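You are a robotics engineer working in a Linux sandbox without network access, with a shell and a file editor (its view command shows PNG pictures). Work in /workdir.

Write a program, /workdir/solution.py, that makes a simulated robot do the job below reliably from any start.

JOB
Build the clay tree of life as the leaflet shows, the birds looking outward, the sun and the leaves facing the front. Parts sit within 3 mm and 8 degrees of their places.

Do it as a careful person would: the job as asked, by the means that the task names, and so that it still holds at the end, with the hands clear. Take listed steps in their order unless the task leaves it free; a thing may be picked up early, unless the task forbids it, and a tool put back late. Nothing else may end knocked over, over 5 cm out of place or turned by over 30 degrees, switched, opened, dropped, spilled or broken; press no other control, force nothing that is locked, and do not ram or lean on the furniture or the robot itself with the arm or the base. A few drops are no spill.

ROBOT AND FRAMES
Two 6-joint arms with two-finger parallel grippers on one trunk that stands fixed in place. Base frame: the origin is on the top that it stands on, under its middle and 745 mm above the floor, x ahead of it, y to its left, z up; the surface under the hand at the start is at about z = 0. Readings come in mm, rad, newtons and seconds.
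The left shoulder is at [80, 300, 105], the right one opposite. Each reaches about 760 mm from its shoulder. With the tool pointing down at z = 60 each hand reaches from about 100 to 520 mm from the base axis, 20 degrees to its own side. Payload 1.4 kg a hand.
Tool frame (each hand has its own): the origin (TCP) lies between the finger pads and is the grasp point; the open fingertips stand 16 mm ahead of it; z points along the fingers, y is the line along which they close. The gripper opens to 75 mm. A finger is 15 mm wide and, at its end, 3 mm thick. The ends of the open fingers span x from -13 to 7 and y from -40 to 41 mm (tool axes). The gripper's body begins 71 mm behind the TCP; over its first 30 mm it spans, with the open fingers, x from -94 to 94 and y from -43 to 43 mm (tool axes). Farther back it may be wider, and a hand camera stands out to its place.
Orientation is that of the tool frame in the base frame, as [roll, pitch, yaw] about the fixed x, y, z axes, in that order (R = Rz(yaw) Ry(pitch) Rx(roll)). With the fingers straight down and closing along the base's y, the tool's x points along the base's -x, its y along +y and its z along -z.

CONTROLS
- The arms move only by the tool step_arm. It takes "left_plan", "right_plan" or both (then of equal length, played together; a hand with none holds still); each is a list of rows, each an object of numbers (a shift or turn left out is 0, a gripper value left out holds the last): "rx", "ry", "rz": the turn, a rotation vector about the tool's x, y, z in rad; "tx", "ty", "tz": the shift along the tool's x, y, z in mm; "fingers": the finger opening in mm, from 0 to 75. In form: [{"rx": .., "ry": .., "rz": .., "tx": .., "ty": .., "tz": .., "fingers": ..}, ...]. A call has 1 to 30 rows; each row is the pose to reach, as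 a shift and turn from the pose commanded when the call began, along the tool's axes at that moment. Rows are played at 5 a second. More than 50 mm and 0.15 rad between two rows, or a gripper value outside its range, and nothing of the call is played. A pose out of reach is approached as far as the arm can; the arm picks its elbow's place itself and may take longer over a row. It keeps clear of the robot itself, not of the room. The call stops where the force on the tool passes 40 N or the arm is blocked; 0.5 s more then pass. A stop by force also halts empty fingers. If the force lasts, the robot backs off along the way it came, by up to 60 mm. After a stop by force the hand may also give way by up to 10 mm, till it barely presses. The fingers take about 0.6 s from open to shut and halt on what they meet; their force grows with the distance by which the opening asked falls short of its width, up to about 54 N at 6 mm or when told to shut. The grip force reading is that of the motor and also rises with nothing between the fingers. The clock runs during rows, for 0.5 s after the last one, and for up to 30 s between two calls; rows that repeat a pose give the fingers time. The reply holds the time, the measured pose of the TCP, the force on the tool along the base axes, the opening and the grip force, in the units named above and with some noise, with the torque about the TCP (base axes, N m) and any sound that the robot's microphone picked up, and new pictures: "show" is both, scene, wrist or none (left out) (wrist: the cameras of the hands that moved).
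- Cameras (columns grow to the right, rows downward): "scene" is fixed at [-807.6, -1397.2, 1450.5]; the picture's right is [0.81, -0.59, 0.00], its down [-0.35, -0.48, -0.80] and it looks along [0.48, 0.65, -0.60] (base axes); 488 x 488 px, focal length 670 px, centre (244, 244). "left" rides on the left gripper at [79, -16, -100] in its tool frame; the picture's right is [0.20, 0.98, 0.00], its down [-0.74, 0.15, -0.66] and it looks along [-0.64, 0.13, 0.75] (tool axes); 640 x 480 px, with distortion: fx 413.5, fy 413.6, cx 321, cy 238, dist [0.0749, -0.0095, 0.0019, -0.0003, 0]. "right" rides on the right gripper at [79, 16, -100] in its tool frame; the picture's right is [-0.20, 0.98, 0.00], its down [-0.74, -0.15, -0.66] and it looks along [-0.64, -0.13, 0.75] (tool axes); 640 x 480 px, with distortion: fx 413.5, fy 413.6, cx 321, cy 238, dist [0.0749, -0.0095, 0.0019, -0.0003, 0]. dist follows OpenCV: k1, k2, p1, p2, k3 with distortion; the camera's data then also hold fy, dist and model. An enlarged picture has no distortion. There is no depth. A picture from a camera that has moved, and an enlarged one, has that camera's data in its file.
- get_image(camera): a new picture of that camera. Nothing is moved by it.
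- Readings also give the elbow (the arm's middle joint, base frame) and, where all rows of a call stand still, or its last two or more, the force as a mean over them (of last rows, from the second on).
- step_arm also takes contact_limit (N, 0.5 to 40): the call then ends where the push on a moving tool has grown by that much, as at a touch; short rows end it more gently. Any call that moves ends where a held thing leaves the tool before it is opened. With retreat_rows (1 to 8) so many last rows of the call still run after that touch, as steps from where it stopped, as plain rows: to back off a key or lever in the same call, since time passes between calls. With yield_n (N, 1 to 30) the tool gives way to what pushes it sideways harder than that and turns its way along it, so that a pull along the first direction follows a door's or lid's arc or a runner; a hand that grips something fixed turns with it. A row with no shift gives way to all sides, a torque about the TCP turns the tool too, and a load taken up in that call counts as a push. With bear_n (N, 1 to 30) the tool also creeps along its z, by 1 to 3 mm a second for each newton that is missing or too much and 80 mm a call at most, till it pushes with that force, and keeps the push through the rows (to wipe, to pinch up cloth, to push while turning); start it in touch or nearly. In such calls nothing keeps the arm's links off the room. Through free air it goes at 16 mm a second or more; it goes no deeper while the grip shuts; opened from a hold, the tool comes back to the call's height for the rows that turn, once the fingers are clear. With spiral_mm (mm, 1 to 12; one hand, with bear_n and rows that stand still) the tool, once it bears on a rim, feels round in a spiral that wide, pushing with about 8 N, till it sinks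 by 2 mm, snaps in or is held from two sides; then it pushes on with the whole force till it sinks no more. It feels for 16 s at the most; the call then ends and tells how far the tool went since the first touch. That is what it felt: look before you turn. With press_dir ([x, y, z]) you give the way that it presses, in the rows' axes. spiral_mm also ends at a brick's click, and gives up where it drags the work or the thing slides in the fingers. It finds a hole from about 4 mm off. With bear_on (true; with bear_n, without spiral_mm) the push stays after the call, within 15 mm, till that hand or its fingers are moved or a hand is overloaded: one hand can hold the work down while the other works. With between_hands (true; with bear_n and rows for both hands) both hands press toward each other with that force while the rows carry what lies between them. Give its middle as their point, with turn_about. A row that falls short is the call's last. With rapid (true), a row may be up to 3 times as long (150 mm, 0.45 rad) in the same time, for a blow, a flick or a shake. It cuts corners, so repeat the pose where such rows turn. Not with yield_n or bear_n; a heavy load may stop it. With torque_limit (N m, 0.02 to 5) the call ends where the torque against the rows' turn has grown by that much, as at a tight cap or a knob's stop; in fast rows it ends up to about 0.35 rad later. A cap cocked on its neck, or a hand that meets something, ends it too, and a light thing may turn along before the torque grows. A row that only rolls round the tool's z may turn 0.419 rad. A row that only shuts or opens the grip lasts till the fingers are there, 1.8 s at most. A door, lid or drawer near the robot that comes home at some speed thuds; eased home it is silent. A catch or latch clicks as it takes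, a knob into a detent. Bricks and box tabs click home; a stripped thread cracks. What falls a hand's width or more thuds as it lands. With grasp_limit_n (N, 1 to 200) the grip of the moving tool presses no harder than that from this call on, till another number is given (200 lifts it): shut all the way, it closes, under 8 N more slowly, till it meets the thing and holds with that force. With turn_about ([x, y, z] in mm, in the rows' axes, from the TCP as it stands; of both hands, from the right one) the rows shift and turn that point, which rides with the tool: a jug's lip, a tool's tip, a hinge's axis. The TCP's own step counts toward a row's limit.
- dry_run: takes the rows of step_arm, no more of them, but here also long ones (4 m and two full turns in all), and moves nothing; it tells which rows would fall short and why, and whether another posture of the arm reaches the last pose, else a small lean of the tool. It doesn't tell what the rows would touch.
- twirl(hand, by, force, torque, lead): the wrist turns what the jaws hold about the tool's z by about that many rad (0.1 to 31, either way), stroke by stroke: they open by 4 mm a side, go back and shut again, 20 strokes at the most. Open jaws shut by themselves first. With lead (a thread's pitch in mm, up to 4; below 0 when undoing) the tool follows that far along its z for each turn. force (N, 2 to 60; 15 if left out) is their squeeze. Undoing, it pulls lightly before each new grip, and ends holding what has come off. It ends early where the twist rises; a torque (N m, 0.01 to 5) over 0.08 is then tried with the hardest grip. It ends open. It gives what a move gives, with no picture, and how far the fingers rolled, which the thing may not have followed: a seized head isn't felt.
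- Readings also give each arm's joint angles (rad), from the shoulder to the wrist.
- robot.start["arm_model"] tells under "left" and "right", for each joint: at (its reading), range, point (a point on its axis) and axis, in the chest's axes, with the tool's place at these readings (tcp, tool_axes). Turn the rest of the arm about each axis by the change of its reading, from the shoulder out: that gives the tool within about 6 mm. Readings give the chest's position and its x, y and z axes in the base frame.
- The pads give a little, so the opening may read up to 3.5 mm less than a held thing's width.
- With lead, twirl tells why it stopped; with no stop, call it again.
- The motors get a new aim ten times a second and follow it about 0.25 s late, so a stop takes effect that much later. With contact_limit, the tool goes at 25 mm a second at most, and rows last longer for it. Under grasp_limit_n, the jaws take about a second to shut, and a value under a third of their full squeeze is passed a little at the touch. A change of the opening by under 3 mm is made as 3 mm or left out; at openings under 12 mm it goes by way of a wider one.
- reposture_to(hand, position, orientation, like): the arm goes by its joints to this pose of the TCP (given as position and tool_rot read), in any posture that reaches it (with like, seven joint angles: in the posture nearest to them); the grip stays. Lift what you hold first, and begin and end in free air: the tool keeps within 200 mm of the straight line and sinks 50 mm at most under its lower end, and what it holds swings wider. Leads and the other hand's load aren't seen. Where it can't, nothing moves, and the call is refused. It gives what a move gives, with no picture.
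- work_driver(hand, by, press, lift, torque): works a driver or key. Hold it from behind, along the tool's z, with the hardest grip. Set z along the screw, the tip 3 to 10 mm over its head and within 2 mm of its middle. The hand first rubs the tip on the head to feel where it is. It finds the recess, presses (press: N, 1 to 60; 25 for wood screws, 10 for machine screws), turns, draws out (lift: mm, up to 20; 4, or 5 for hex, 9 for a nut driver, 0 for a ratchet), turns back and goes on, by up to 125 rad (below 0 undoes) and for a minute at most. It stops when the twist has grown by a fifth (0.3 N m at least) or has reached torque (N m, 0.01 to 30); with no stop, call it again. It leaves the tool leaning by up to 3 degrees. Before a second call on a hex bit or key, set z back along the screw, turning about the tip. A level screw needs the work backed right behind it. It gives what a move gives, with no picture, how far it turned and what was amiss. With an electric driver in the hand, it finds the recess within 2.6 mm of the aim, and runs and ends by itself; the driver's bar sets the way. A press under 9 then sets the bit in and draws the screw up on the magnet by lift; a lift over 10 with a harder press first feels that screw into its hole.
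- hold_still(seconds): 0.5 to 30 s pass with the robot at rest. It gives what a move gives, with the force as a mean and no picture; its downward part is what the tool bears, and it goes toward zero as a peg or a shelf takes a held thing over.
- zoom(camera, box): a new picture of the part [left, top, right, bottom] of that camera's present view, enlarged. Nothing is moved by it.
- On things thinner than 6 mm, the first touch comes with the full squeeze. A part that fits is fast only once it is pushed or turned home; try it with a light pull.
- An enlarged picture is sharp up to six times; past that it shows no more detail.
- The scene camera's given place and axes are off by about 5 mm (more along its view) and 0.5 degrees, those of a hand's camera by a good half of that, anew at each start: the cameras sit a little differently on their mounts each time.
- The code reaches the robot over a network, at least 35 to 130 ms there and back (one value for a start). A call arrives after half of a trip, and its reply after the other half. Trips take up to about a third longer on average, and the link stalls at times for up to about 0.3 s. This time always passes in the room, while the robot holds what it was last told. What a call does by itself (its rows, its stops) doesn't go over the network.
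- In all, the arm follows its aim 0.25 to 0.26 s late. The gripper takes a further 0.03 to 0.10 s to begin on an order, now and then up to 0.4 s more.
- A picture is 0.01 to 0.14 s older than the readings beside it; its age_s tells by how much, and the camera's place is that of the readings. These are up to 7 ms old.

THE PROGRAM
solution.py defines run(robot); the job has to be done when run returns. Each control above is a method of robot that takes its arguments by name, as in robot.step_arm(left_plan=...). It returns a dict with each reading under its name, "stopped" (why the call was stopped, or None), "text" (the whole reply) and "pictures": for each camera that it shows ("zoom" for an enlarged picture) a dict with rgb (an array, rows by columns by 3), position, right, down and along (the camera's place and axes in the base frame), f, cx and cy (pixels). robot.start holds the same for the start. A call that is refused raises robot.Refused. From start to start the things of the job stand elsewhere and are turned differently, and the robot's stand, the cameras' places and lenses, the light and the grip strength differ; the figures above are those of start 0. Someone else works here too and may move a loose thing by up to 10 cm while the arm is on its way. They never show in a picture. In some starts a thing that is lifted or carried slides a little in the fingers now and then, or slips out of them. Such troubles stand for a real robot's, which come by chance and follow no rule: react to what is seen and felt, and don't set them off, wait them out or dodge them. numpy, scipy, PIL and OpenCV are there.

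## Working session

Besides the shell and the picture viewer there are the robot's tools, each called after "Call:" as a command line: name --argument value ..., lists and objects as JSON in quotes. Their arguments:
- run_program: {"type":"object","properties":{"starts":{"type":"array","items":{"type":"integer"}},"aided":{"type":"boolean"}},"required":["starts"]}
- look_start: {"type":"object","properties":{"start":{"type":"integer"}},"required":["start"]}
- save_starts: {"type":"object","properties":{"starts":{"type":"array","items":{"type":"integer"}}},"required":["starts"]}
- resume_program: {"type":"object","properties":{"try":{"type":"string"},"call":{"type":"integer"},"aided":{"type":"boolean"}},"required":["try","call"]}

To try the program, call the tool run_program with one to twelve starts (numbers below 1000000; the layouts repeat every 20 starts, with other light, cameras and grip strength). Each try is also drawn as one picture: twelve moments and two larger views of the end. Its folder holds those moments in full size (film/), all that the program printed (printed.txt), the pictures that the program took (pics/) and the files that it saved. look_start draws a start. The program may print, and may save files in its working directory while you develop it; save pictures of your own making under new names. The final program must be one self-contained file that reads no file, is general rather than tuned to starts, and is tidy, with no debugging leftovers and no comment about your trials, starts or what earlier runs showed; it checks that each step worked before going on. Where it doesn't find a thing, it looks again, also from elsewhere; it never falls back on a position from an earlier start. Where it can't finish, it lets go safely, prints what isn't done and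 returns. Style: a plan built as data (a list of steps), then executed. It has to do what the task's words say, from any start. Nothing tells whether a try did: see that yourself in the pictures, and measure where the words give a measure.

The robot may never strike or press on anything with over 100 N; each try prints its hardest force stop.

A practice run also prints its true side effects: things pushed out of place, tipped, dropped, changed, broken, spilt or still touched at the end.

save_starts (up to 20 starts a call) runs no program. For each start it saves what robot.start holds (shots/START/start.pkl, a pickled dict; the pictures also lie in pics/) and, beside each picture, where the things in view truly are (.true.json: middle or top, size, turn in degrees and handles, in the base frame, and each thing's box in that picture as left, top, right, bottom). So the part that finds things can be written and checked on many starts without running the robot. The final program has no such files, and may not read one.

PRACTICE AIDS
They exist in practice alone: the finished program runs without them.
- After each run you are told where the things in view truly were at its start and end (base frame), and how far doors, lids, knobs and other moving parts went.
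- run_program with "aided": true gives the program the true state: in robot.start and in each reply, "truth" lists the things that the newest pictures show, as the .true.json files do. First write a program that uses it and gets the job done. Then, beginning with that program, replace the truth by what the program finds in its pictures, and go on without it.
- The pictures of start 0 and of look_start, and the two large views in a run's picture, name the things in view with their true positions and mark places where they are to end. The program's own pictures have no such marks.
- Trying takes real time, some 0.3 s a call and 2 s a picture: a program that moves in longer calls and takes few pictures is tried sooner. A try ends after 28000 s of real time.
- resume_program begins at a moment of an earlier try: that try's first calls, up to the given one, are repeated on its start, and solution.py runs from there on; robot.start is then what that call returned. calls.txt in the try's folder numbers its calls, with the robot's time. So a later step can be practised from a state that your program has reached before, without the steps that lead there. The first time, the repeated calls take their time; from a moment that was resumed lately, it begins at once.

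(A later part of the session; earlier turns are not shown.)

```bash
cd /workdir; ls; wc -l src/*; cat /tmp/a.py
```

```text
__pycache__
dev
pics
runs
shots
solution.py
src
start0
   128 src/a_geometry.py
   141 src/b_mesh.py
    98 src/c_models.py
   297 src/d_vision.py
    68 src/d_zgrid.py
   365 src/e_arm.py
   216 src/f_room.py
    70 src/g_plan.py
   373 src/h_carry.py
   256 src/i_find.py
    86 src/i_sight.py
   230 src/j_work.py
   224 src/k_job.py
  2552 total
exec(open('/workdir/dev/vt.py').read())
for st in ('023_start108/state_c296.pkl','023_start114/state_c678.pkl'):
    job=load_job(st); step=job.remaining()[0]; seat=job.seat_of(step); t=job.loose(step.kind)[0]; P=Planner(job.room,t,seat)
    cloud, footprints, spots = t.cloud[::5], cKDTree(P.obstacles.data[:, :2]), cKDTree(job.room.spots)
    def hardship(way):
            middle = (cloud.mean(0) + way) * [1, 1, 0]
            tight = np.maximum(45 - footprints.query((cloud + way)[:, :2])[0], 0).mean()
            return tight / 2 + length(middle - HANDY) / 40 + max(spots.query(middle)[0] - 22, 0) / 2
    print(st,cloud.min(0),cloud.max(0))
    for h in about(Z, np.arange(0, 360, 30)) @ X:
        pokes=pokes_at(t,h); out=[]
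        for reach in (25,40,60):
            passed = cloud + np.arange(10, reach + 1, 5)[:, None, None] * h
            out.append((round(float(hardship(0)-hardship(reach*h)),1),round(float(P.obstacles.query(passed)[0].min())),int(np.isfinite(P.efforts(job.room.arms[0],t.pose,pokes,SHUT,(reach+5)*h)[0]).sum())))
        print(h,len(pokes.p),out)
```

```bash
cd /workdir; cat src/j_work.py
```

```text
# --------------------------------------------------------------------------- taking and seating a part

GRIP_FORCE = 20.0     # N
EMPTY = 2.0           # mm of opening under which the fingers hold nothing
CUBE = combinations(*[(-1, 1)] * 3).T


def close_look(room, arm, thing, doubt, searches, other_guesses=()):
    """Correct a thing's pose by an enlarged picture from one hand. False if it isn't there."""
    picture = arm.look_at(thing.box(searches[-1] + 3))
    return Sightings(room, {arm: picture}, doubt).find(arm, thing, searches, WHOLE, other_guesses)


def measure_hold(room, arm):
    """Measure how a part lies in the hand. False if that can't be made out."""
    return close_look(room, arm, arm.held, NEAR, (3, 9), slips_of(arm))


def held_as_planned(carry):
    slip, middle = carry.grasp * carry.thing.place, carry.grasp.p[2] * Z
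    spin = 0 if KINDS[carry.thing.kind].spins == ROUND else slip.yaw
    return max(slip.tilt, abs(spin)) < 5 and length(slip(middle) - middle) < 4


def reach_for(room, carry, opening):
    """Find a part from close by, and bring the fingers to it."""
    arm, thing = carry.arm, carry.thing
    middle, before = carry.grasp.p[2] * Z, thing.pose
    room.travel(arm, carry.start, opening)
    if not close_look(room, arm, thing, FAR, (5, 10), petal_turns(thing.kind, thing.pose)[1:]):
        if is_loose(thing) and thing.carrier not in room.arms:
            room.things.remove(thing)
        raise Lost(f'the {thing.kind} is not where it was')
    tool = thing.pose * carry.grasp
    if KINDS[thing.kind].spins == ROUND:
        swing = turn_onto(before.up, thing.pose.up if lies(before) else before.up)
        tool = (before * carry.grasp).turned(swing, before(middle)).shifted(thing.pose(middle) - before(middle))
    if not (arm.settle(along_fingers(tool, -22), 3) and arm.settle(tool, 1.7, tries=6)):
        raise Setback(f'something keeps the hand from the {thing.kind}')


def shove(room, carry):
    arm, thing = carry.arm, carry.thing
    reach_for(room, carry, SHUT)
    arm.inch(arm.pose.shifted(carry.target), learn=False)
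    thing.put(thing.pose.shifted(carry.target))
    draw_back(arm)


def grip(room, carry):
    arm, thing = carry.arm, carry.thing
    reach_for(room, carry, min(carry.width + SLACK, OPEN))
    with suppress(Setback):     # a part that shifts as the fingers meet it ends the call
        arm.set_fingers(0, grasp_limit_n=GRIP_FORCE)
    arm.set_fingers(None)
    if not max(EMPTY, carry.width / 2) < arm.gap < carry.width + 6:
        raise Setback(f'the fingers did not close on the {thing.kind}')
    thing.put(thing.pose, arm)
    arm.held = thing


def take(room, carry):
    """Grip a part and lift it clear. False if it then doesn't lie in the hand as it should."""
    arm, thing = carry.arm, carry.thing
    grip(room, carry)
    rise, thing.seat = lift_for(thing) * (Z if lies(thing.pose) else thing.pose.up), None
    arm.inch(arm.pose.shifted(rise), 2, learn=False)
    seen = measure_hold(room, arm)
    arm.forget_nudges()
    return seen and held_as_planned(carry)


def hand_over(room, offer):
    """Hold a part out to the other hand, and let that one take it."""
    room.travel(offer.arm, offer.arrival)
    measure_hold(room, offer.arm)
    try:
        grip(room, offer.target)
    finally:
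        leaving = offer if offer.target.arm.held else offer.target
        leaving.arm.release(min(leaving.width + SLACK, OPEN))
        draw_back(leaving.arm, ARMS_LENGTH)
        for arm in room.arms:
            arm.forget_nudges()


def shift_trunk(room, trunk, by):
    """Carry the trunk a little way by its post, only just clear of the mat."""
    place = Seat(room.mat, trunk.pose.shifted(by), 0, 0)
    carry = Planner(room, trunk, place).carry(trunk.pose, place)
    if not carry.arm:
        raise Setback('no hand reaches the trunk')
    grip(room, carry)
    arm, start, bias = carry.arm, carry.arm.pose, carry.arm.bias
    try:
        for way in (8 * Z, by + 8 * Z, by):
            arm.settle(start.shifted(way), 3)
    finally:
        trunk.put(on_mat(trunk.pose))
        arm.bias = bias
        arm.release(carry.width + 2 * SLACK)
    draw_back(arm)
    arm.forget_nudges()


class Placing:
    """Brings the part in a hand onto a seat, while the other hand's camera watches from the side."""

    def __init__(self, room, carry):
        self.room, self.carry, self.seat = room, carry, carry.target
        self.arm, self.watcher, self.thing = carry.arm, room.other(carry.arm), carry.thing
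        self.tree = [thing for thing in with_carriers(self.seat.support)[::-1] if thing.kind in ('trunk', *BOUGHS)]
        self.bough = self.tree[1] if len(self.tree) > 1 else None

    @property
    def mouth(self):
        return self.seat.support.pose(self.seat.mouth)

    @property
    def error(self):
        return self.seat.error_of(self.thing)

    def aim(self, height):
        """The tool's pose that has the part at a height over the seat."""
        return self.seat.pose(height) * self.seat.spin_for(self.thing) * self.thing.place.inverse()

    def arrive(self):
        """Post the watcher across the line of sight of the carrying hand's camera, then bring the part."""
        room, arm, arrival = self.room, self.arm, self.carry.arrival
        own = unit((self.mouth - arm.tool_at(arrival)(arm.calibration.mount.p)) * [1, 1, 0])

        def cost(sight):
            slope = np.degrees(np.arcsin(-unit(sight)[:, 2]))
            return 4 * np.abs(unit(sight * [1, 1, 0]) @ own) ** 2 + np.abs(slope - 25) / 15 + length(sight) / 200

        seated = arm.tool_at(arrival).shifted(-(self.seat.rise + HOVER) * Z)
        stations = [arrival] + [arm.solve(tool, arrival)[0] for tool in (seated, along_fingers(seated, -BACK_OFF))]
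        for _ in range(3):
            if not room.view(self.watcher, self.mouth, (220, 280, 350, 430), cost, stations):
                room.park(self.watcher)
                continue
            post = self.watcher.posture
            if np.abs(arm.posture - arrival).max() > .1:
                self.view_tree([self.watcher], FAR, (5, 11))
                room.travel(arm, arrival, check=lambda: self.view_tree([self.watcher, arm], FAR, (5, 11)))
            if np.abs(self.watcher.posture - post).max() < .1:
                return
        raise Setback('the other hand finds no place to watch from')

    def view_tree(self, eyes, doubt, searches):
        """Measure the trunk, and the bough under the seat, in whole pictures from some hands."""
        if self.tree:
            seen = Sightings(self.room, {eye: eye.look() for eye in eyes}, doubt)
            found = [seen.find(eye, thing, searches) for thing in self.tree for eye in eyes]
            if False in found and True not in found:
                raise Lost('the trunk is not where it was')

    def sight(self, doubt, searches):
        """Measure the part against its seat, in an enlarged picture from each hand."""
        arm, thing, support = self.arm, self.thing, self.seat.support
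        focus = self.seat.mouth, 6 if support in self.room.racks else 45
        framed = np.r_[self.mouth + 24 * CUBE, thing.pose(15 * Z) + 24 * CUBE]
        seen = Sightings(self.room, {eye: eye.look_at(framed) for eye in (arm, self.watcher)}, doubt)
        part = seen.find(arm, thing, (0, *searches), WHOLE, slips_of(arm) if arm.held else ())
        if not any([seen.find(eye, support, searches, focus) for eye in seen.pictures]) and arm.held:
            raise Lost(f'the {support.kind} is not where it was')
        if not (seen.find(self.watcher, thing, searches) or part):
            raise Lost(f'the {thing.kind} is not to be seen at its seat')

    def line_up(self):
        """Hold the part just over the mouth."""
        for within in (.9, 1.0, 1.2, 1.4):
            if not self.arm.settle(self.aim(self.seat.rise + 3), (.9, .9, 2)):
                raise Lost(f'something keeps the {self.thing.kind} from its seat')
            self.sight(NEAR, (0, 4))
            if length(self.error.p[:2]) < within and self.error.tilt < 1.5:
                return

    def enter(self):
        self.view_tree([self.watcher, self.arm], FAR, (5, 11))
        for _ in range(4):
            self.sight(FAR, (5, 11))
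            self.line_up()
            self.arm.inch(self.aim(self.seat.rise - 7), .9, learn=False)
            self.sight(NEAR, (0, 4))
            if self.error.p[2] < self.seat.rise - 4 and length(self.error.p[:2]) < 2:
                return
            self.arm.inch(self.aim(self.seat.rise + HOVER), learn=False)
        raise Setback(f'the {self.thing.kind} does not go onto its seat')

    def square_bough(self):
        """A bough has play on the post: draw it square to the trunk by the part that is now in its hole."""
        lead = np.zeros(3)
        for _ in range(8):
            self.view_tree([self.watcher, self.arm], NEAR, (0, 4))
            tool, aim, back = self.arm.pose, self.aim(2 * DROP), about(Z, -self.bough.place.yaw)
            swing = tool.turned(back, self.bough.pose.p).p - tool.p
            if length(swing) < .9:
                return
            self.arm.inch(Pose([*(tool.p + swing + lead)[:2], aim.p[2]], back @ aim.R), 1.2, learn=False)
            lead = lead * (lead @ swing > 0) + .5 * unit(swing)

    def let_go(self):
        arm, thing, seat = self.arm, self.thing, self.seat
        arm.release(min(self.carry.width + SLACK, OPEN))
        thing.seat = seat
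        thing.put(seat.pose() * seat.spin_for(thing), seat.support)
        draw_back(arm)

    def run(self):
        arm, thing, seat = self.arm, self.thing, self.seat
        if seat.rise:
            self.arrive()
            self.enter()
        else:
            self.room.travel(arm, self.carry.arrival)
            measure_hold(self.room, arm)
            arm.settle(self.aim(6), 2)
        arm.inch(self.aim(DROP), 2, learn=False)
        if self.bough and length((self.mouth - self.bough.pose.p)[:2]) > 75:
            self.square_bough()
        self.let_go()
        if seat.rise:
            self.sight(NEAR, (0, 4))
        for hand in self.room.arms:
            hand.forget_nudges()
        if not seat.holds(thing):
            raise Setback(f'the {thing.kind} does not sit right')
```

```bash
cd /workdir; cat src/h_carry.py
```

```text
# --------------------------------------------------------------------------- choosing how to carry a part

BACK_OFF = 48.0     # mm along the fingers between a grip and where the hand starts for it
HOVER = 12.0        # mm over a hole or a post at which a part arrives
SLACK = 14.0        # mm by which the fingers open wider than a part
SHUT = 2            # mm between fingers that are to push
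DROP = 1.0          # mm over its seat at which a part is let go
LIFT = 28.0         # mm that free a part from a rack's hole or stub
HANDY = 280 * X     # a spot that both hands reach well
MEETINGS = (260, -40, 200), (230, 20, 250), (320, -90, 240)     # where a part may go from hand to hand
ARMS_LENGTH = 90.0  # mm along the fingers between such a part and where a hand starts for it

# How a part is carried: how hard that is, the part, the arm, the tool's pose in the part's frame, the part's width
# there, the arm's postures before it takes the part and over its target, and that target: a seat, the other hand's
# carry, or the shift by which the part is only pushed.
Carry = namedtuple('Carry', 'cost thing arm grasp width start arrival target', defaults=[None] * 7)
NO_CARRY, COST = Carry(np.inf), attrgetter('cost')


class Seat:
    """Where a part is to end: its pose in its support's frame, and how far above that it begins to engage."""

    def __init__(self, support, place, rise, peg):
        self.support, self.place, self.rise = support, place, rise
        self.mouth = place.p + (rise - peg) * Z

    def pose(self, height=0.0):
        return self.support.pose * self.place.shifted(height * Z)

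    def spin_for(self, thing):
        """Of the turns about its axis with which a part may stand here, the nearest to the one it has."""
        return Pose(R=about(Z, (self.pose().inverse() * thing.pose).yaw if KINDS[thing.kind].spins == ROUND else 0))

    def error_of(self, thing):
        """A part's pose, counted from the one that it should have."""
        return (self.pose() * self.spin_for(thing)).inverse() * thing.pose

    def holds(self, thing, leeway=1.0):
        error = self.error_of(thing)
        return max(length(error.p[:2]) / 2.2, error.p[2] / 2, -error.p[2] / 3.5, error.tilt / 6, abs(error.yaw) / 6) < leeway


def along_fingers(tool, by):
    return tool.shifted(by * tool.up)


def lift_for(thing):
    return thing.seat.rise + HOVER if thing.seat else LIFT


def draw_back(arm, by=BACK_OFF):
    arm.edge_toward(along_fingers(arm.pose, -by))


def on_mat(pose):
    return Pose(pose.p * [1, 1, 0], about(Z, pose.yaw))


def lies(pose):
    return pose.tilt > 20


@cache
def grasps_of(kind, grip):
    """The tool's poses in a part's frame for a grip, how awkward each is, and which two of them are as good as one."""
    yaw, pitch, roll = combinations(grip.yaws, range(0, 85, 5), grip.rolls)
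    turns = hand_turn(yaw, pitch, roll)
    awkward = np.abs(pitch - 25) / 25 + np.clip(20 - pitch, 0, 40) / 12 + np.abs(roll) / 10
    spin = wrap(yaw - yaw[:, None], 360)
    alike = (pitch == pitch[:, None]) & (roll == roll[:, None]) & np.isin(spin, wrap(np.array(KINDS[kind].spins), 360))
    return Pose(grip.height * Z - turns @ [-1, 0, grip.depth], turns), awkward, alike


def pinches_along(shape, axes):
    """Where two flat pads can meet a shape along the y of some axes: the middles, the widths, how unsure each hold is."""
    local = shape.scatter(30000)[0] @ axes
    cells = np.round(local[:, ::2] / 2).astype(int)
    sides = np.full((2, *np.ptp(cells, axis=0) + 7), -1e3)
    for side, sign in zip(sides, (1, -1)):
        np.maximum.at(side, tuple((cells - cells.min(0) + 3).T), sign * local[:, 1])
    pads = np.lib.stride_tricks.sliding_window_view(sides, (7, 7), (1, 2))
    reach = pads.max((3, 4))
    touch = pads > reach[..., None, None] - .5
    u, v = np.nonzero(touch[..., 2:5, 2:5].any((3, 4)).all(0) & (np.abs(reach.sum(0) - 32) < 27))
    reach, touch = reach[:, u, v], touch[:, u, v]
    middles = np.insert(2. * (np.c_[u, v] + cells.min(0)), 1, (reach[0] - reach[1]) / 2, axis=1) @ axes.T
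    area, lever = touch.sum((2, 3)), length(np.cross(middles - shape.middle, axes[:, 1]))
    aside = length(np.einsum('snuv,kuv->snk', touch, np.indices((7, 7)) - 3)) / area
    doubts = (8 / area + aside / 2).sum(0) + lever / 25 + (lever * shape.volume / 5e6) ** 2 + 6 * abs(np.prod(axes[2, 1:]))
    order = np.argsort(doubts)
    k = order[np.unique(np.floor(middles[order] @ axes / 8)[:, ::2], axis=0, return_index=True)[1]]
    return middles[k], reach.sum(0)[k], doubts[k]


def clear_of(thing, grasps, gap):
    """Which of some poses in a part's frame keep the hand out of it."""
    spheres = hand_spheres(round(gap), 0)
    near = cKDTree(thing.shape.cloud).query(grasps(spheres[:, :3]), distance_upper_bound=31)[0]
    return (near > spheres[:, 3]).all(1)


def pokes_at(thing, heading):
    """Poses in a part's frame that have the shut fingertips just over the mat, ready to push it along a heading."""
    turns, spheres = hand_turn(*combinations(range(0, 360, 30), (0, 20, 40), range(-54, 55, 18))), hand_spheres(SHUT, 0)
    middle = thing.pose(thing.shape.middle)
    tips = middle - heading * (((middle - thing.cloud) @ heading).max() + 6) - turns @ [0, 0, 14.5]
    tips[:, 2] = 2 - (turns[:, 2] @ spheres[:20, :3].T - spheres[:20, 3]).min(1)
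    pokes = thing.pose.inverse() * Pose(tips, turns)
    return pokes[np.all([clear_of(thing, along_fingers(pokes, -back), SHUT + 2) for back in (0, 12, 28)], 0)]


def pinches_of(thing):
    """Grasps from above on a part, however it lies: in groups (the part's width, the grasps, how unsure each is)."""
    yaw, rise = np.array([(yaw, rise) for rise in range(0, 91, 15) for yaw in range(0, 360 if rise else 180, (
        15 if rise < 60 else 30 if rise < 90 else 360))]).T
    lines = [(axes, *pinch) for axes in about(Z, yaw) @ about(X, rise) if abs(thing.pose.R[2] @ axes[:, 1]) < .6
             for pinch in zip(*pinches_along(thing.shape, axes))]
    axes, middles, widths, doubts = map(np.array, zip(*sorted(lines, key=lambda line: line[-1])[:150]))
    k, angle, flip, depth = combinations(range(len(axes)), range(0, 360, 15), (0, 180), (6, 11.5))
    k = k.astype(int)
    turns = axes[k] @ about(Y, angle) @ about(Z, flip)
    grasps, widths = Pose(middles[k] - turns[..., 2] * depth[:, None] + turns[..., 0], turns), np.ceil(widths[k] / 2) * 2
    for width in np.unique(widths):
        some = np.flatnonzero((widths == width) & ((thing.pose.R @ turns)[:, 2, 2] < -.55))
        some = some[clear_of(thing, grasps[some], width + 3)]
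        yield width, grasps[some], doubts[k[some]] + depth[some] / 6


def flips_of(thing):
    """The turns after which a part looks as before, with what it costs to have its front at the back."""
    if thing.kind in TWO_FACED:
        return [(Pose(), 0), (Pose(R=about(Z, 180)), 0 if lies(thing.pose) else 50)]
    return [(Pose(), 0)] + [(Pose(40 * Z, about(Y, 180)), 0)] * (thing.kind == 'bead' and bool(lies(thing.pose)))


def apart(a, b):
    """How far two sets of spheres (centres, radii) are from one another, with a margin that grows with their size."""
    return (cdist(a[0], b[0]) - 1.25 * (a[1][:, None] + b[1])).min() - 1.5


def rack_stops(room, thing):
    """The empty holes of the racks, as seats for a part with a peg."""
    kind, footprints = KINDS[thing.kind], cKDTree(room.obstacles(thing, *room.racks).data[:, :2])
    racks = [rack for rack in room.racks if rack.kind == 'peg rack' and footprints.query(rack.pose.p[:2])[0] > 30]
    racks.sort(key=lambda rack: length(rack.pose.p - HANDY))
    for yaws in [ONE_WAY] if kind.spins == ROUND else [(0, 180), (90, -90)]:
        for rack, yaw in product(racks, yaws):
            yield Seat(rack, Pose(RACK_TOP * Z, about(Z, yaw - rack.pose.yaw)), kind.peg, kind.peg)


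def mat_stops(room, thing, rests, apart):
    """Free places on the mat, at least so far apart, as seats for a part in some of its ways of resting."""
    footprints, used = cKDTree(room.obstacles(thing).data[:, :2]), []
    for spot in sorted(room.spots, key=lambda spot: length(spot - HANDY)):
        if len(used) < 10 and all(length(spot - other) >= apart for other in used):
            places = [Pose(spot, about(Z, yaw)) * rest for rest in rests for yaw in (
                range(0, 360, 45) if lies(rest) else ONE_WAY if KINDS[thing.kind].spins == ROUND else (0, 180))]
            places = [place for place in places if footprints.query(place(thing.shape.cloud)[::5, :2])[0].min() > 22]
            used += [spot] * bool(places)
            yield from (Seat(room.mat, place, 0, 0) for place in places)


class Planner:
    """Chooses the arm and the grip that bring a part to a seat, and the way round if no grip serves all the way."""

    def __init__(self, room, thing, seat):
        self.room, self.thing, self.kind, self.obstacles = room, thing, KINDS[thing.kind], room.obstacles(thing)
        self.taking, self.giving, self.left_with = map(cache, (self.taking, self.giving, self.left_with))
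        self.seat, (self.known_targets,) = seat, tee(self.find_targets(), 1)

    def efforts(self, arm, pose, grasps, width, way, away=BACK_OFF):
        """How hard it is to take or leave the part at a pose with each of some grasps (inf: it can't be done).

        Also gives the postures with the hand drawn away along its fingers, and with the part moved by way.
        What the part stands on may be nearly touched, everything else needs more room.
        """
        cloud, tools, arm = self.obstacles.data, pose * grasps, arm.emptied()
        under = length(cloud - pose.p) < 24
        surroundings = [cKDTree(np.vstack([points, -1e3 * Z]), balanced_tree=False) for points in (cloud[~under], cloud[under])]
        off_mat = MAT_THICKNESS * (pose(self.thing.shape.points)[:, 2].min() < -.6 * MAT_THICKNESS)
        spheres = hand_spheres(round(width), arm.sign)
        k = np.flatnonzero((tools(spheres[:, :3])[..., 2] - spheres[:, 3]).min(1) > -off_mat)
        cost, (at, lifted, back) = np.full(len(tools.p), np.inf), np.zeros((3, len(tools.p), 6))
        if len(k):
            at[k], miss = arm.solve(tools[k])
            k = k[miss < .3]
        if len(k):
            lifted[k], miss = arm.solve(tools[k].shifted(way), at[k])
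            back[k], back_miss = arm.solve(along_fingers(tools[k], -away), at[k])
            cost[k] = np.where((miss < .3) & (back_miss < 12), back_miss / 10, np.inf)
        margin = np.minimum([at, lifted] - arm.chain.low, arm.chain.high - [at, lifted]).min((0, 2))
        stretch = np.interp(np.minimum(at, lifted)[:, 2], (.3, .7, .9), (4.4, .4, 0))
        cost += 12 * np.maximum(.2 - margin, 0) + 2 * np.maximum(at[:, 1] - .8, 0) + stretch
        stations = [(back, share, min(width + SLACK, OPEN)) for share in (0, .3, .65, 1)]
        stations += [(lifted, share, width) for share in np.linspace(0, 1, int(length(way) / 15) + 2)]
        for obstacles, least, enough, sink in zip(surroundings, (2.5, .5), (14, 5), (12, 0)):
            free = np.full(len(cost), np.inf)
            for end, share, gap in stations:
                k = np.flatnonzero((cost < np.inf) & (free > least))
                if len(k):
                    free[k] = np.minimum(free[k], self.room.clearance(arm, at[k] + share * (end[k] - at[k]), obstacles,
                                                                      gap, company=False, sink=sink + off_mat))
            cost += np.where(free > least, 2.5 * np.maximum(1 - free / enough, 0), np.inf)
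        return cost + self.room.chance.uniform(0, self.room.unrest, len(cost)), back, lifted

    def seating(self, arm, grasps, width, seat):
        """How hard it is to seat the part with each of some grasps, in sight of the hand's camera; the postures over it."""
        cost, _, over = self.efforts(arm, seat.pose(DROP), grasps, width, (seat.rise + HOVER) * Z)
        cameras = (seat.pose(seat.rise) * grasps)(arm.calibration.mount.p)
        sight = np.linspace(seat.support.pose(seat.mouth), cameras, 24)[6:]
        return cost + 2 * (self.obstacles.query(sight, distance_upper_bound=4)[0].min(0) < 4), over

    def taking(self, arm, grip, start):
        grasps, awkward, _ = grasps_of(self.thing.kind, grip)
        cost, before, _ = self.efforts(arm, start, grasps, grip.width, lift_for(self.thing) * Z)
        return cost + awkward, before

    def giving(self, arm, grip, seat):
        return self.seating(arm, grasps_of(self.thing.kind, grip)[0], grip.width, seat)

    def carry(self, start, seat):
        """The arm and grip that can best take the part from an upright pose to a seat."""
        best = NO_CARRY
        for arm, grip in product(self.room.arms, self.kind.grips):
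            taking, before = self.taking(arm, grip, start)
            if taking.min() >= best.cost:
                continue
            (giving, over), (grasps, _, alike) = self.giving(arm, grip, seat), grasps_of(self.thing.kind, grip)
            a, b = np.nonzero(alike & (taking < np.inf)[:, None] & (giving < np.inf))
            cost = taking[a] + giving[b] + .3 * np.abs(before[a] - over[b]).max(1) + length(seat.pose().p - start.p) / 120
            cost += 3 * (grip is not self.kind.grips[0])
            if cost.min(initial=np.inf) < best.cost:
                a, b = a[cost.argmin()], b[cost.argmin()]
                best = Carry(cost.min(), self.thing, arm, grasps[a], grip.width, before[a], over[b], seat)
        return best

    def find_targets(self):
        room, thing, targets = self.room, self.thing, [(self.seat, 0)]
        yield targets[0]
        for stop in rack_stops(room, thing) if self.kind.peg else mat_stops(room, thing, rests_of(thing.kind)[:1], 30):
            start = stop.pose()
            left = min(self.carry(start, target).cost + left for target, left in targets[:12])
            if left < np.inf:
                targets.append((stop, left + 3))
                yield targets[-1]

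    def targets(self):
        """The seat, then stops from which the part can be brought on to it, each with the effort that is then left."""
        return copy(self.known_targets)

    def best_of(self, carry_to):
        """Of the carries to the targets that carry_to(flip, target) gives, the easiest, and the flip that it is for."""
        options = []
        for target, left in self.targets():
            options += [(carry._replace(cost=carry.cost + left + penalty), flip, penalty)
                        for flip, penalty in flips_of(self.thing) for carry in [carry_to(flip, target)] if carry.arm]
            if sum(not option[-1] for option in options) >= (1 if target is self.seat else 5):
                break
        return min(options, key=lambda option: option[0].cost, default=(NO_CARRY, Pose()))[:2]

    def onward(self, hold, seat):
        """The carry to a seat of the part as it lies in a hand."""
        spins = np.array(self.kind.spins)
        cost, over = self.seating(hold.arm, Pose(np.zeros((len(spins), 3)), about(Z, spins)) * hold.grasp, hold.width, seat)
        cost += .3 * np.abs(over - hold.arm.posture).max(1)
        return hold._replace(cost=cost.min(), arrival=over[cost.argmin()], target=seat) if cost.min() < np.inf else NO_CARRY

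    def left_with(self, arm, grip):
        """The effort that is left once an arm holds the part with each grasp of a grip."""
        _, awkward, alike = grasps_of(self.thing.kind, grip)
        left = np.min([self.giving(arm, grip, target)[0] + left for target, left in islice(self.targets(), 8)], 0)
        return np.where(alike, left, np.inf).min(1) + awkward + 3 * (grip is not self.kind.grips[0])

    def handover(self, hold):
        """The carry that holds the part out to the other hand; its target is the carry with which that one takes it."""
        def hand(arm, grasp, width):
            spheres = hand_spheres(round(width + SLACK), arm.sign)
            return along_fingers(grasp, np.array([[0], [-12], [-28]]))(spheres[:, :3]).reshape(-1, 3), np.tile(spheres[:, 3], 3)

        taker, giving_hand = self.room.other(hold.arm), hand(hold.arm, hold.grasp, hold.width - SLACK / 2)
        for grip in self.kind.grips:
            grasps, left = grasps_of(self.thing.kind, grip)[0], self.left_with(taker, grip)
            usable = [k for k in np.argsort(left) if left[k] < np.inf and grasps.up[k] @ hold.grasp.up < .5]
            k = list(islice((k for k in usable if apart(giving_hand, hand(taker, grasps[k], grip.width)) > 0), 16))
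            for spot in MEETINGS if k else ():
                carry = self.meeting(hold, grasps[k], grip.width, left[k], Pose(spot))
                if carry.arm:
                    return carry
        return NO_CARRY

    def meeting(self, hold, grasps, width, left, spot):
        """The best handover at a spot, the other hand taking the part with one of some grasps."""
        giver, taker = hold.arm, self.room.other(hold.arm)
        turns = hand_turn(*combinations(range(-180, 180, 20), range(10, 111, 20), (-60, -30, 0, 30, 60))) @ hold.grasp.R.T
        places = Pose(-turns @ self.thing.shape.middle, turns)
        giving, gone, offered = self.efforts(giver, spot, places * hold.grasp, hold.width, 0 * Z, ARMS_LENGTH)
        free = self.obstacles.query((spot * places)(self.thing.shape.cloud[::20]), distance_upper_bound=30)[0].min(1) > 29
        a, b = combinations(np.flatnonzero(free & (giving < 4)), range(len(left))).reshape(2, -1).astype(int)
        taking, before, taken = self.efforts(taker, spot, places[a] * grasps[b], width, 0 * Z, ARMS_LENGTH)
        cost = giving[a] + taking + left[b] + 5
        for k in np.argsort(cost)[:30]:
            spheres = [list(zip(centres, repeat(radii))) for centres, radii in (
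                arm_spheres(giver.emptied(), np.array([offered[a[k]], gone[a[k]]]), hold.width),
                arm_spheres(taker, np.array([taken[k], before[k]]), width + SLACK))]
            if cost[k] < np.inf and all(apart(*pair) > least for pair, least in zip(product(*spheres), (0, 25, 10))):
                return hold._replace(cost=cost[k], arrival=offered[a[k]],
                                     target=Carry(0, self.thing, taker, grasps[b[k]], width, before[k]))
        return NO_CARRY

    def way_on(self, hold):
        """The next carry for the part as it lies in a hand, and the flip that it is for."""
        def flipped(flip):
            return hold._replace(grasp=flip.inverse() * hold.grasp)

        best = self.best_of(lambda flip, target: self.onward(flipped(flip), target))
        for flip in [flip for flip, penalty in flips_of(self.thing) if not penalty]:
            if not best[0].arm:
                best = self.handover(flipped(flip)), flip
        return best

    def pinchings(self):
        """Unlike carries that pick the part up however it lies, the easiest first."""
        carries, given = [], []
        for (width, grasps, doubts), arm in product(pinches_of(self.thing), self.room.arms):
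            cost, before, _ = self.efforts(arm, self.thing.pose, grasps, width, LIFT * Z)
            carries += [Carry(cost[k] + doubts[k], self.thing, arm, grasps[k], width, before[k])
                        for k in np.flatnonzero(cost < np.inf)]
        for carry in sorted(carries, key=COST):
            if not any(carry.arm is other.arm and carry.grasp.angle_to(other.grasp) < 20
                       and length(carry.grasp.p - other.grasp.p) < 12 for other in given):
                given.append(carry)
                yield carry

    def snatch(self):
        """A carry that only picks the part up; if possible so that there is a way on."""
        options = []
        for carry in islice(self.pinchings(), 40):
            options.append(carry._replace(cost=carry.cost + min(self.way_on(carry)[0].cost / 2, 100)))
            if sum(option.cost < 100 for option in options) > 5:
                break
        return min(options, key=COST, default=NO_CARRY)

    def shove(self):
        """A carry that only pushes the part over the mat, to where there is more room round it."""
        thing, carries = self.thing, [NO_CARRY]
        cloud, footprints, spots = thing.cloud[::5], cKDTree(self.obstacles.data[:, :2]), cKDTree(self.room.spots)

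        def hardship(way):
            middle = (cloud.mean(0) + way) * [1, 1, 0]
            tight = np.maximum(45 - footprints.query((cloud + way)[:, :2])[0], 0).mean()
            return tight / 2 + length(middle - HANDY) / 40 + max(spots.query(middle)[0] - 22, 0) / 2

        for heading in about(Z, np.arange(0, 360, 30)) @ X if cloud[:, 2].min() > -.6 * MAT_THICKNESS else ():
            pokes = pokes_at(thing, heading)
            for reach, arm in product((25, 40, 60), self.room.arms):
                passed = cloud + np.arange(10, reach + 1, 5)[:, None, None] * heading
                gain = hardship(0) - hardship(reach * heading)
                if gain > 1 and len(pokes.p) and self.obstacles.query(passed)[0].min() > 3:
                    cost, before, _ = self.efforts(arm, thing.pose, pokes, SHUT, (reach + 5) * heading)
                    carries.append(Carry(cost.min() - gain, thing, arm, pokes[cost.argmin()], SHUT, before[cost.argmin()],
                                         target=(reach + 5) * heading))
        return min(carries, key=COST)

    def relabelled(self, carry, flip):
        self.thing.put(self.thing.pose * flip, self.thing.carrier)
        return carry

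    def fetch(self):
        """The carry that takes the part up, toward its seat if it stands upright."""
        starts = {}
        carry = NO_CARRY if lies(self.thing.pose) else self.relabelled(*self.best_of(
            lambda flip, target: self.carry(starts.setdefault(flip.yaw, self.thing.pose * flip), target)))
        return carry if carry.arm else self.snatch()
```

```bash
cd /workdir; cat src/k_job.py; cat src/g_plan.py
```

```text
# --------------------------------------------------------------------------- the whole job

PATIENCE = 10      # setbacks at one step after which the job is given up; twice as many attempts, or setbacks in all
DEPTHS = 292, 368  # mm ahead of the robot between which both hands reach all round the tree
SPAN = 183         # mm that the tree needs between its post and the parts that are set out to its sides


class Job:
    def __init__(self, robot):
        self.room = Room([Arm(robot, side) for side in ('left', 'right')])
        self.troubles = Setback, robot.Refused, ValueError, LookupError
        self.built, self.carry, self.surveyed = {}, NO_CARRY, False

    def seat_of(self, step):
        peg = KINDS[step.kind].peg
        return Seat(self.built[step.onto], Pose(step.at, about(Z, step.yaw)), step.mouth - step.at[2] + peg, peg)

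    def remaining(self):
        return [step for step in PLAN if step.name not in self.built]

    def loose(self, kind=None):
        return [thing for thing in self.room.things if kind in (None, thing.kind) and thing not in self.built.values()]

    def holding(self):
        return any(arm.held for arm in self.room.arms)

    def in_hand(self, thing):
        return thing.carrier in self.room.arms

    def measure_tree(self, pictures):
        """Measure each part of the tree anew; those that are gone or don't sit right no longer count as built."""
        for step in PLAN:
            thing = self.built.get(step.name)
            if thing:
                seen = fit_in(pictures, thing.kind, thing.pose, 2, self.room.screens(thing, *self.room.arms))
                place = thing.place
                if seen.score > SEEN:
                    thing.put(seen.pose, thing.carrier)
                if step.kind in BOUGHS and thing.seat.holds(thing, 2.5):
                    thing.place = Pose(place.p, about(Z, thing.place.yaw))
                elif thing.seat.holds(thing, 2.5) and (seen.score > SEEN or seen.count < GLIMPSE):
                    thing.place = place
                elif not any(later.name in self.built for later in PLAN if later.onto == step.name):
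                    del self.built[step.name]

    def adopt(self):
        """Count as built the next parts, if they are found in their places."""
        for step in self.remaining():
            seat = self.seat_of(step)
            thing = next((t for t in self.loose(step.kind) if not self.in_hand(t) and seat.holds(t)), None)
            if not thing:
                return
            thing.put(thing.pose, seat.support)
            self.built[step.name], thing.seat = thing, seat

    def survey(self, spots, counts):
        """Find the trunk, what is on it, and every part that is not."""
        room, survey, known = self.room, Survey(self.room, spots), []
        for count in counts:
            survey.take(count)
            if 'trunk' not in self.built and not survey.match_frames():
                continue
            pictures = survey.pictures()
            volume, trunk = Volume(pictures), self.built.get('trunk')
            place = find_trunk(pictures, volume, trunk, room.screens(trunk, *room.arms))
            if not place:
                continue
            self.built.setdefault('trunk', Thing('trunk', place)).put(on_mat(place))
            self.measure_tree(pictures)
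            known = [*self.built.values(), *(t for t in self.loose() if self.in_hand(t) or not survey.covers(t))]
            wanted = Counter(step.kind for step in PLAN) - Counter(thing.kind for thing in known)
            room.things = known + find_parts(room, pictures, volume, wanted, known)
            if len(room.things) > len(PLAN):
                break
        if not known:
            raise Lost('the trunk is not to be seen')
        if not room.racks:
            self.lay_out(volume)
        self.adopt()
        self.surveyed = True

    def survey_tree(self):
        self.survey(self.built['trunk'].pose(TREE_SPOTS), (4, 3))

    def lay_out(self, volume):
        """From where the parts are set out, tell the racks, the mat and the room round it."""
        room, places = self.room, np.array([thing.pose.p for thing in self.room.things])
        room.racks, room.floor = racks_under(self.loose()), 0
        room.spots = combinations(*map(np.arange, places.min(0)[:2], places.max(0)[:2] + 1, (30, 30)), [0]).T
        cloud = room.obstacles().data[:-1, :2]
        room.area = np.array([cloud.min(0), cloud.max(0) + [40, 0]])
        room.area[:, 1] = [volume.bare_until(room.area, side) for side in (0, 1)]

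    def trunk_shift(self):
        """The shift that brings the trunk to where the tree can be built, if it stands elsewhere and its post is free."""
        rows, at = np.sort([rack.pose.p[1] for rack in self.room.racks]), self.built['trunk'].pose.p[:2]
        low, high = np.c_[DEPTHS, rows[np.diff(rows).argmax():][:2] + [SPAN, -SPAN]]
        if (np.clip(at, low, high) != at).any() and (high - low > 50).all() and 'bead' not in self.built and not self.holding():
            return np.r_[np.clip(at, low + 25, high - 25) - at, 0]

    def fetch(self, step, seat):
        """Take up a part for a step. False if the way on from there has yet to be found."""
        outward, last = seat.pose().p - self.built['trunk'].pose.p, self.carry.thing
        parts = sorted(self.loose(step.kind), key=lambda thing: (thing is not last, -thing.pose.p[1] * outward[1]))
        if not parts:
            raise Lost(f'no {step.kind} is to be seen')
        for thing in parts:
            carry = Planner(self.room, thing, seat).fetch()
            if carry.arm:
                self.carry = carry
                return take(self.room, carry) and carry.target
        carry = Planner(self.room, parts[0], seat).shove()
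        if carry.arm:
            shove(self.room, carry)
        raise Lost(f'no hand could take the {step.kind} where it lay')

    def redirect(self, seat=None):
        """Find the way on for the part as it lies in the hand: toward a seat if there is one, or else onto the mat."""
        room, arm, thing = self.room, self.carry.arm, self.carry.thing
        planner, carry, seen = Planner(room, thing, seat), NO_CARRY, measure_hold(room, arm)
        arm.forget_nudges()
        hold = self.carry._replace(grasp=thing.place.inverse())
        if seen and seat:
            carry = planner.relabelled(*planner.way_on(hold))
        stops = mat_stops(room, thing, rests_of(thing.kind)[bool(KINDS[thing.kind].peg):], 60)
        self.carry = next(filter(attrgetter('arm'), chain([carry], (planner.onward(hold, stop) for stop in stops))), hold)
        if self.carry is hold:
            raise Setback(f'there is no place for the {thing.kind} as it lies in the hand')

    def work_on(self, step):
        seat = self.seat_of(step)
        if self.holding() or not self.fetch(step, seat):
            self.redirect(seat)
        if isinstance(self.carry.target, Carry):
            try:
                hand_over(self.room, self.carry)
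            finally:
                self.carry = self.carry if self.carry.arm.held else self.carry.target
            return
        Placing(self.room, self.carry).run()
        if self.carry.target is seat:
            self.built[step.name] = self.carry.thing

    def inspect(self):
        """Look the finished tree over. Where a bough has swung, its last part is to be seated again."""
        self.survey_tree()
        for name in BOUGHS:
            last = [step for step in PLAN if name in (step.onto, self.onto(step.onto))][-1]
            reach = max(step.at[1] for step in PLAN if step.onto == name)
            if name in self.built and abs(np.radians(self.built[name].place.yaw)) * reach > 1.6:
                self.built.pop(last.name, None)

    @staticmethod
    def onto(name):
        return next((step.onto for step in PLAN if step.name == name), None)

    def get_clear(self):
        """After a setback: note what is no longer held, and draw both hands out of whatever they are in."""
        room = self.room
        for arm in room.arms:
            arm.set_fingers(None)
            if arm.held and arm.gap < EMPTY:
                seat = self.seat_of(self.remaining()[0])
                arm.held.put(seat.pose(), seat.support)      # the first place to look for it
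                arm.held, self.surveyed = None, False
            if not arm.held and arm.squeeze > 2:
                arm.release(min(arm.gap + SLACK, OPEN))
            for _ in range(8):
                if room.clearance(arm, arm.posture, room.obstacles(), arm.gap, company=False)[0] > 6:
                    break
                arm.edge_toward(arm.pose.shifted(20 * Z) if arm.held else along_fingers(arm.pose, -20))
            arm.forget_nudges()

    def advance(self):
        """Do the next thing that is to be done. True when all is done."""
        if not self.surveyed:
            self.survey(*((WIDE_SPOTS, (14, 6, 6)) if self.room.things else (MAT_SPOTS, (12, 5, 5))))
        elif (shift := self.trunk_shift()) is not None:
            shift_trunk(self.room, self.built['trunk'], shift)
            self.survey_tree()
        elif self.remaining():
            self.work_on(self.remaining()[0])
        else:
            self.inspect()
            return not self.remaining()

    def stand_down(self):
        """Set down what is still held, and take the hands out of the way."""
        with suppress(*self.troubles):
            self.get_clear()
            if self.holding():
                self.redirect()
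                Placing(self.room, self.carry).run()
        for arm in self.room.arms:
            with suppress(*self.troubles):
                self.room.park(arm)

    def run(self):
        """True if the tree is built and was found in order."""
        for arm in self.room.arms:
            arm.anchor()
        attempts, setbacks, troubled = Counter(), Counter(), False
        while max(2 * setbacks[stage := len(self.built)], attempts[stage], setbacks.total()) < 2 * PATIENCE:
            attempts[stage], self.room.unrest = attempts[stage] + 1, np.clip(setbacks[stage] - 1, 0, 3)
            try:
                if troubled:
                    self.get_clear()
                    troubled = False
                if self.advance():
                    return True
            except self.troubles as trouble:
                print(f'Setback: {trouble}.')
                setbacks[stage], troubled = setbacks[stage] + 1, True
                self.surveyed &= not isinstance(trouble, Lost) and setbacks[stage] % 2
        self.stand_down()
        return False


def run(robot):
    job = Job(robot)
    if job.run():
        print('The tree is built.')
    else:
        print(f'Not done: {", ".join(step.name for step in job.remaining()) or "the last look over the tree"}.')
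# --------------------------------------------------------------------------- the job as data

ROUND, ONE_WAY = range(-180, 180, 15), (0,)
BOUGHS = 'long bough', 'short bough'
TWO_FACED = 'sun', 'leaf', *BOUGHS      # of their two like faces, the one that is nearer the front stays the front

# A grip on an upright part: the height at which the fingers close, how far toward their tips that lies, the part's
# width there; the ways that the fingers may point round the part's axis (0 closes along its y), and roll.
Grip = namedtuple('Grip', 'height depth width yaws rolls', defaults=[ROUND, (0,)])
ALONG_X, ALONG_Y = (-90, 90), (0, 180)
ACROSS_LIMBS = -120, -105, -90, -75, -60, -50, 50, 60, 75, 90, 105, 120

# A kind of part: the turns about its axis that leave it as it was, its peg's length, and its grips, the surest first.
Kind = namedtuple('Kind', 'spins peg grips')
KINDS = {
    'trunk': Kind(ONE_WAY, 0, [Grip(142, 3, 14, ALONG_X + ALONG_Y)]),
    'long bough': Kind(ONE_WAY, 0, [Grip(15, 9, 37, ACROSS_LIMBS)]),
    'short bough': Kind(ONE_WAY, 0, [Grip(15, 9, 37, ACROSS_LIMBS)]),
    'bead': Kind(ROUND, 0, [Grip(20, 2, 40)]),
    'sun': Kind(ONE_WAY, 0, [Grip(47, 3, 14, ALONG_X)]),
    'bird': Kind(ONE_WAY, 14, [Grip(17, 7, 21, ALONG_X, (0, -6, 6, -12, 12))]),
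    'pink flower': Kind(ROUND, 14, [Grip(21, 3, 33)]),
    'yellow flower': Kind(ROUND, 14, [Grip(21, 3, 33)]),
    'holder': Kind(ROUND, 14, [Grip(21.5, 10, 24.5)]),
    'pear': Kind(ROUND, 14, [Grip(15, 6, 24)]),
    'apple': Kind(ROUND, 14, [Grip(15.5, 5, 25.5)]),
    'leaf': Kind(ONE_WAY, 14, [Grip(25, 8, 8, ALONG_X), Grip(18.5, 6, 22, ALONG_Y)]),
    'candle': Kind(ROUND, 0, [Grip(48, 0, 14)]),
}


@cache
def rests_of(kind):
    """The ways that a part can rest on the mat with its middle over the origin: upright, then the steadiest first."""
    shape = SHAPES[kind]
    tilt, spin = combinations(range(0, 181, 2), (0,) if KINDS[kind].spins == ROUND else range(0, 360, 4))
    turns = about(Y, tilt) @ about(Z, spin)
    heights = ((shape.middle - thinned(shape.points, 1)) @ turns[:, 2].T).max(0)
    order = np.argsort(heights)
    ups = turns[order, 2]
    steady = [k for rank, k in enumerate(order) if tilt[k] > 10 and (ups[:rank] @ ups[rank] < .985).all()]
    return [Pose(heights[k] * Z - turns[k] @ shape.middle, turns[k]) for k in [0] + steady]


# A step of the leaflet: which part goes onto which, where its origin ends in that one's frame (x to the back, y to
# the left), the height of the hole's mouth or the post's top in that frame, and the part's turn (a bird's beak
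# points along -y).
Step = namedtuple('Step', 'name kind onto at mouth yaw', defaults=[0])
PLAN = [
    Step('pear', 'pear', 'trunk', (-34, 40, 20), 22),
    Step('apple', 'apple', 'trunk', (-34, -40, 20), 22),
    Step('long bough', 'long bough', 'trunk', (0, 0, 60), 162),
    Step('left leaf', 'leaf', 'long bough', (0, 55, 22), 22),
    Step('right leaf', 'leaf', 'long bough', (0, -55, 22), 22),
    Step('left pink flower', 'pink flower', 'long bough', (0, 100, 32), 32),
    Step('right pink flower', 'pink flower', 'long bough', (0, -100, 32), 32),
    Step('left holder', 'holder', 'long bough', (0, 148, 50), 52),
    Step('right holder', 'holder', 'long bough', (0, -148, 50), 52),
    Step('bead', 'bead', 'trunk', (0, 0, 82), 162),
    Step('short bough', 'short bough', 'trunk', (0, 0, 122), 162),
    Step('sun', 'sun', 'trunk', (0, 0, 144), 162),
    Step('left yellow flower', 'yellow flower', 'short bough', (0, 50, 28), 28),
    Step('right yellow flower', 'yellow flower', 'short bough', (0, -50, 28), 28),
    Step('left bird', 'bird', 'short bough', (0, 94, 46), 46, 180),
    Step('right bird', 'bird', 'short bough', (0, -94, 46), 46),
    Step('left candle', 'candle', 'left holder', (0, 0, 9), 22),
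    Step('right candle', 'candle', 'right holder', (0, 0, 9), 22),
]
```

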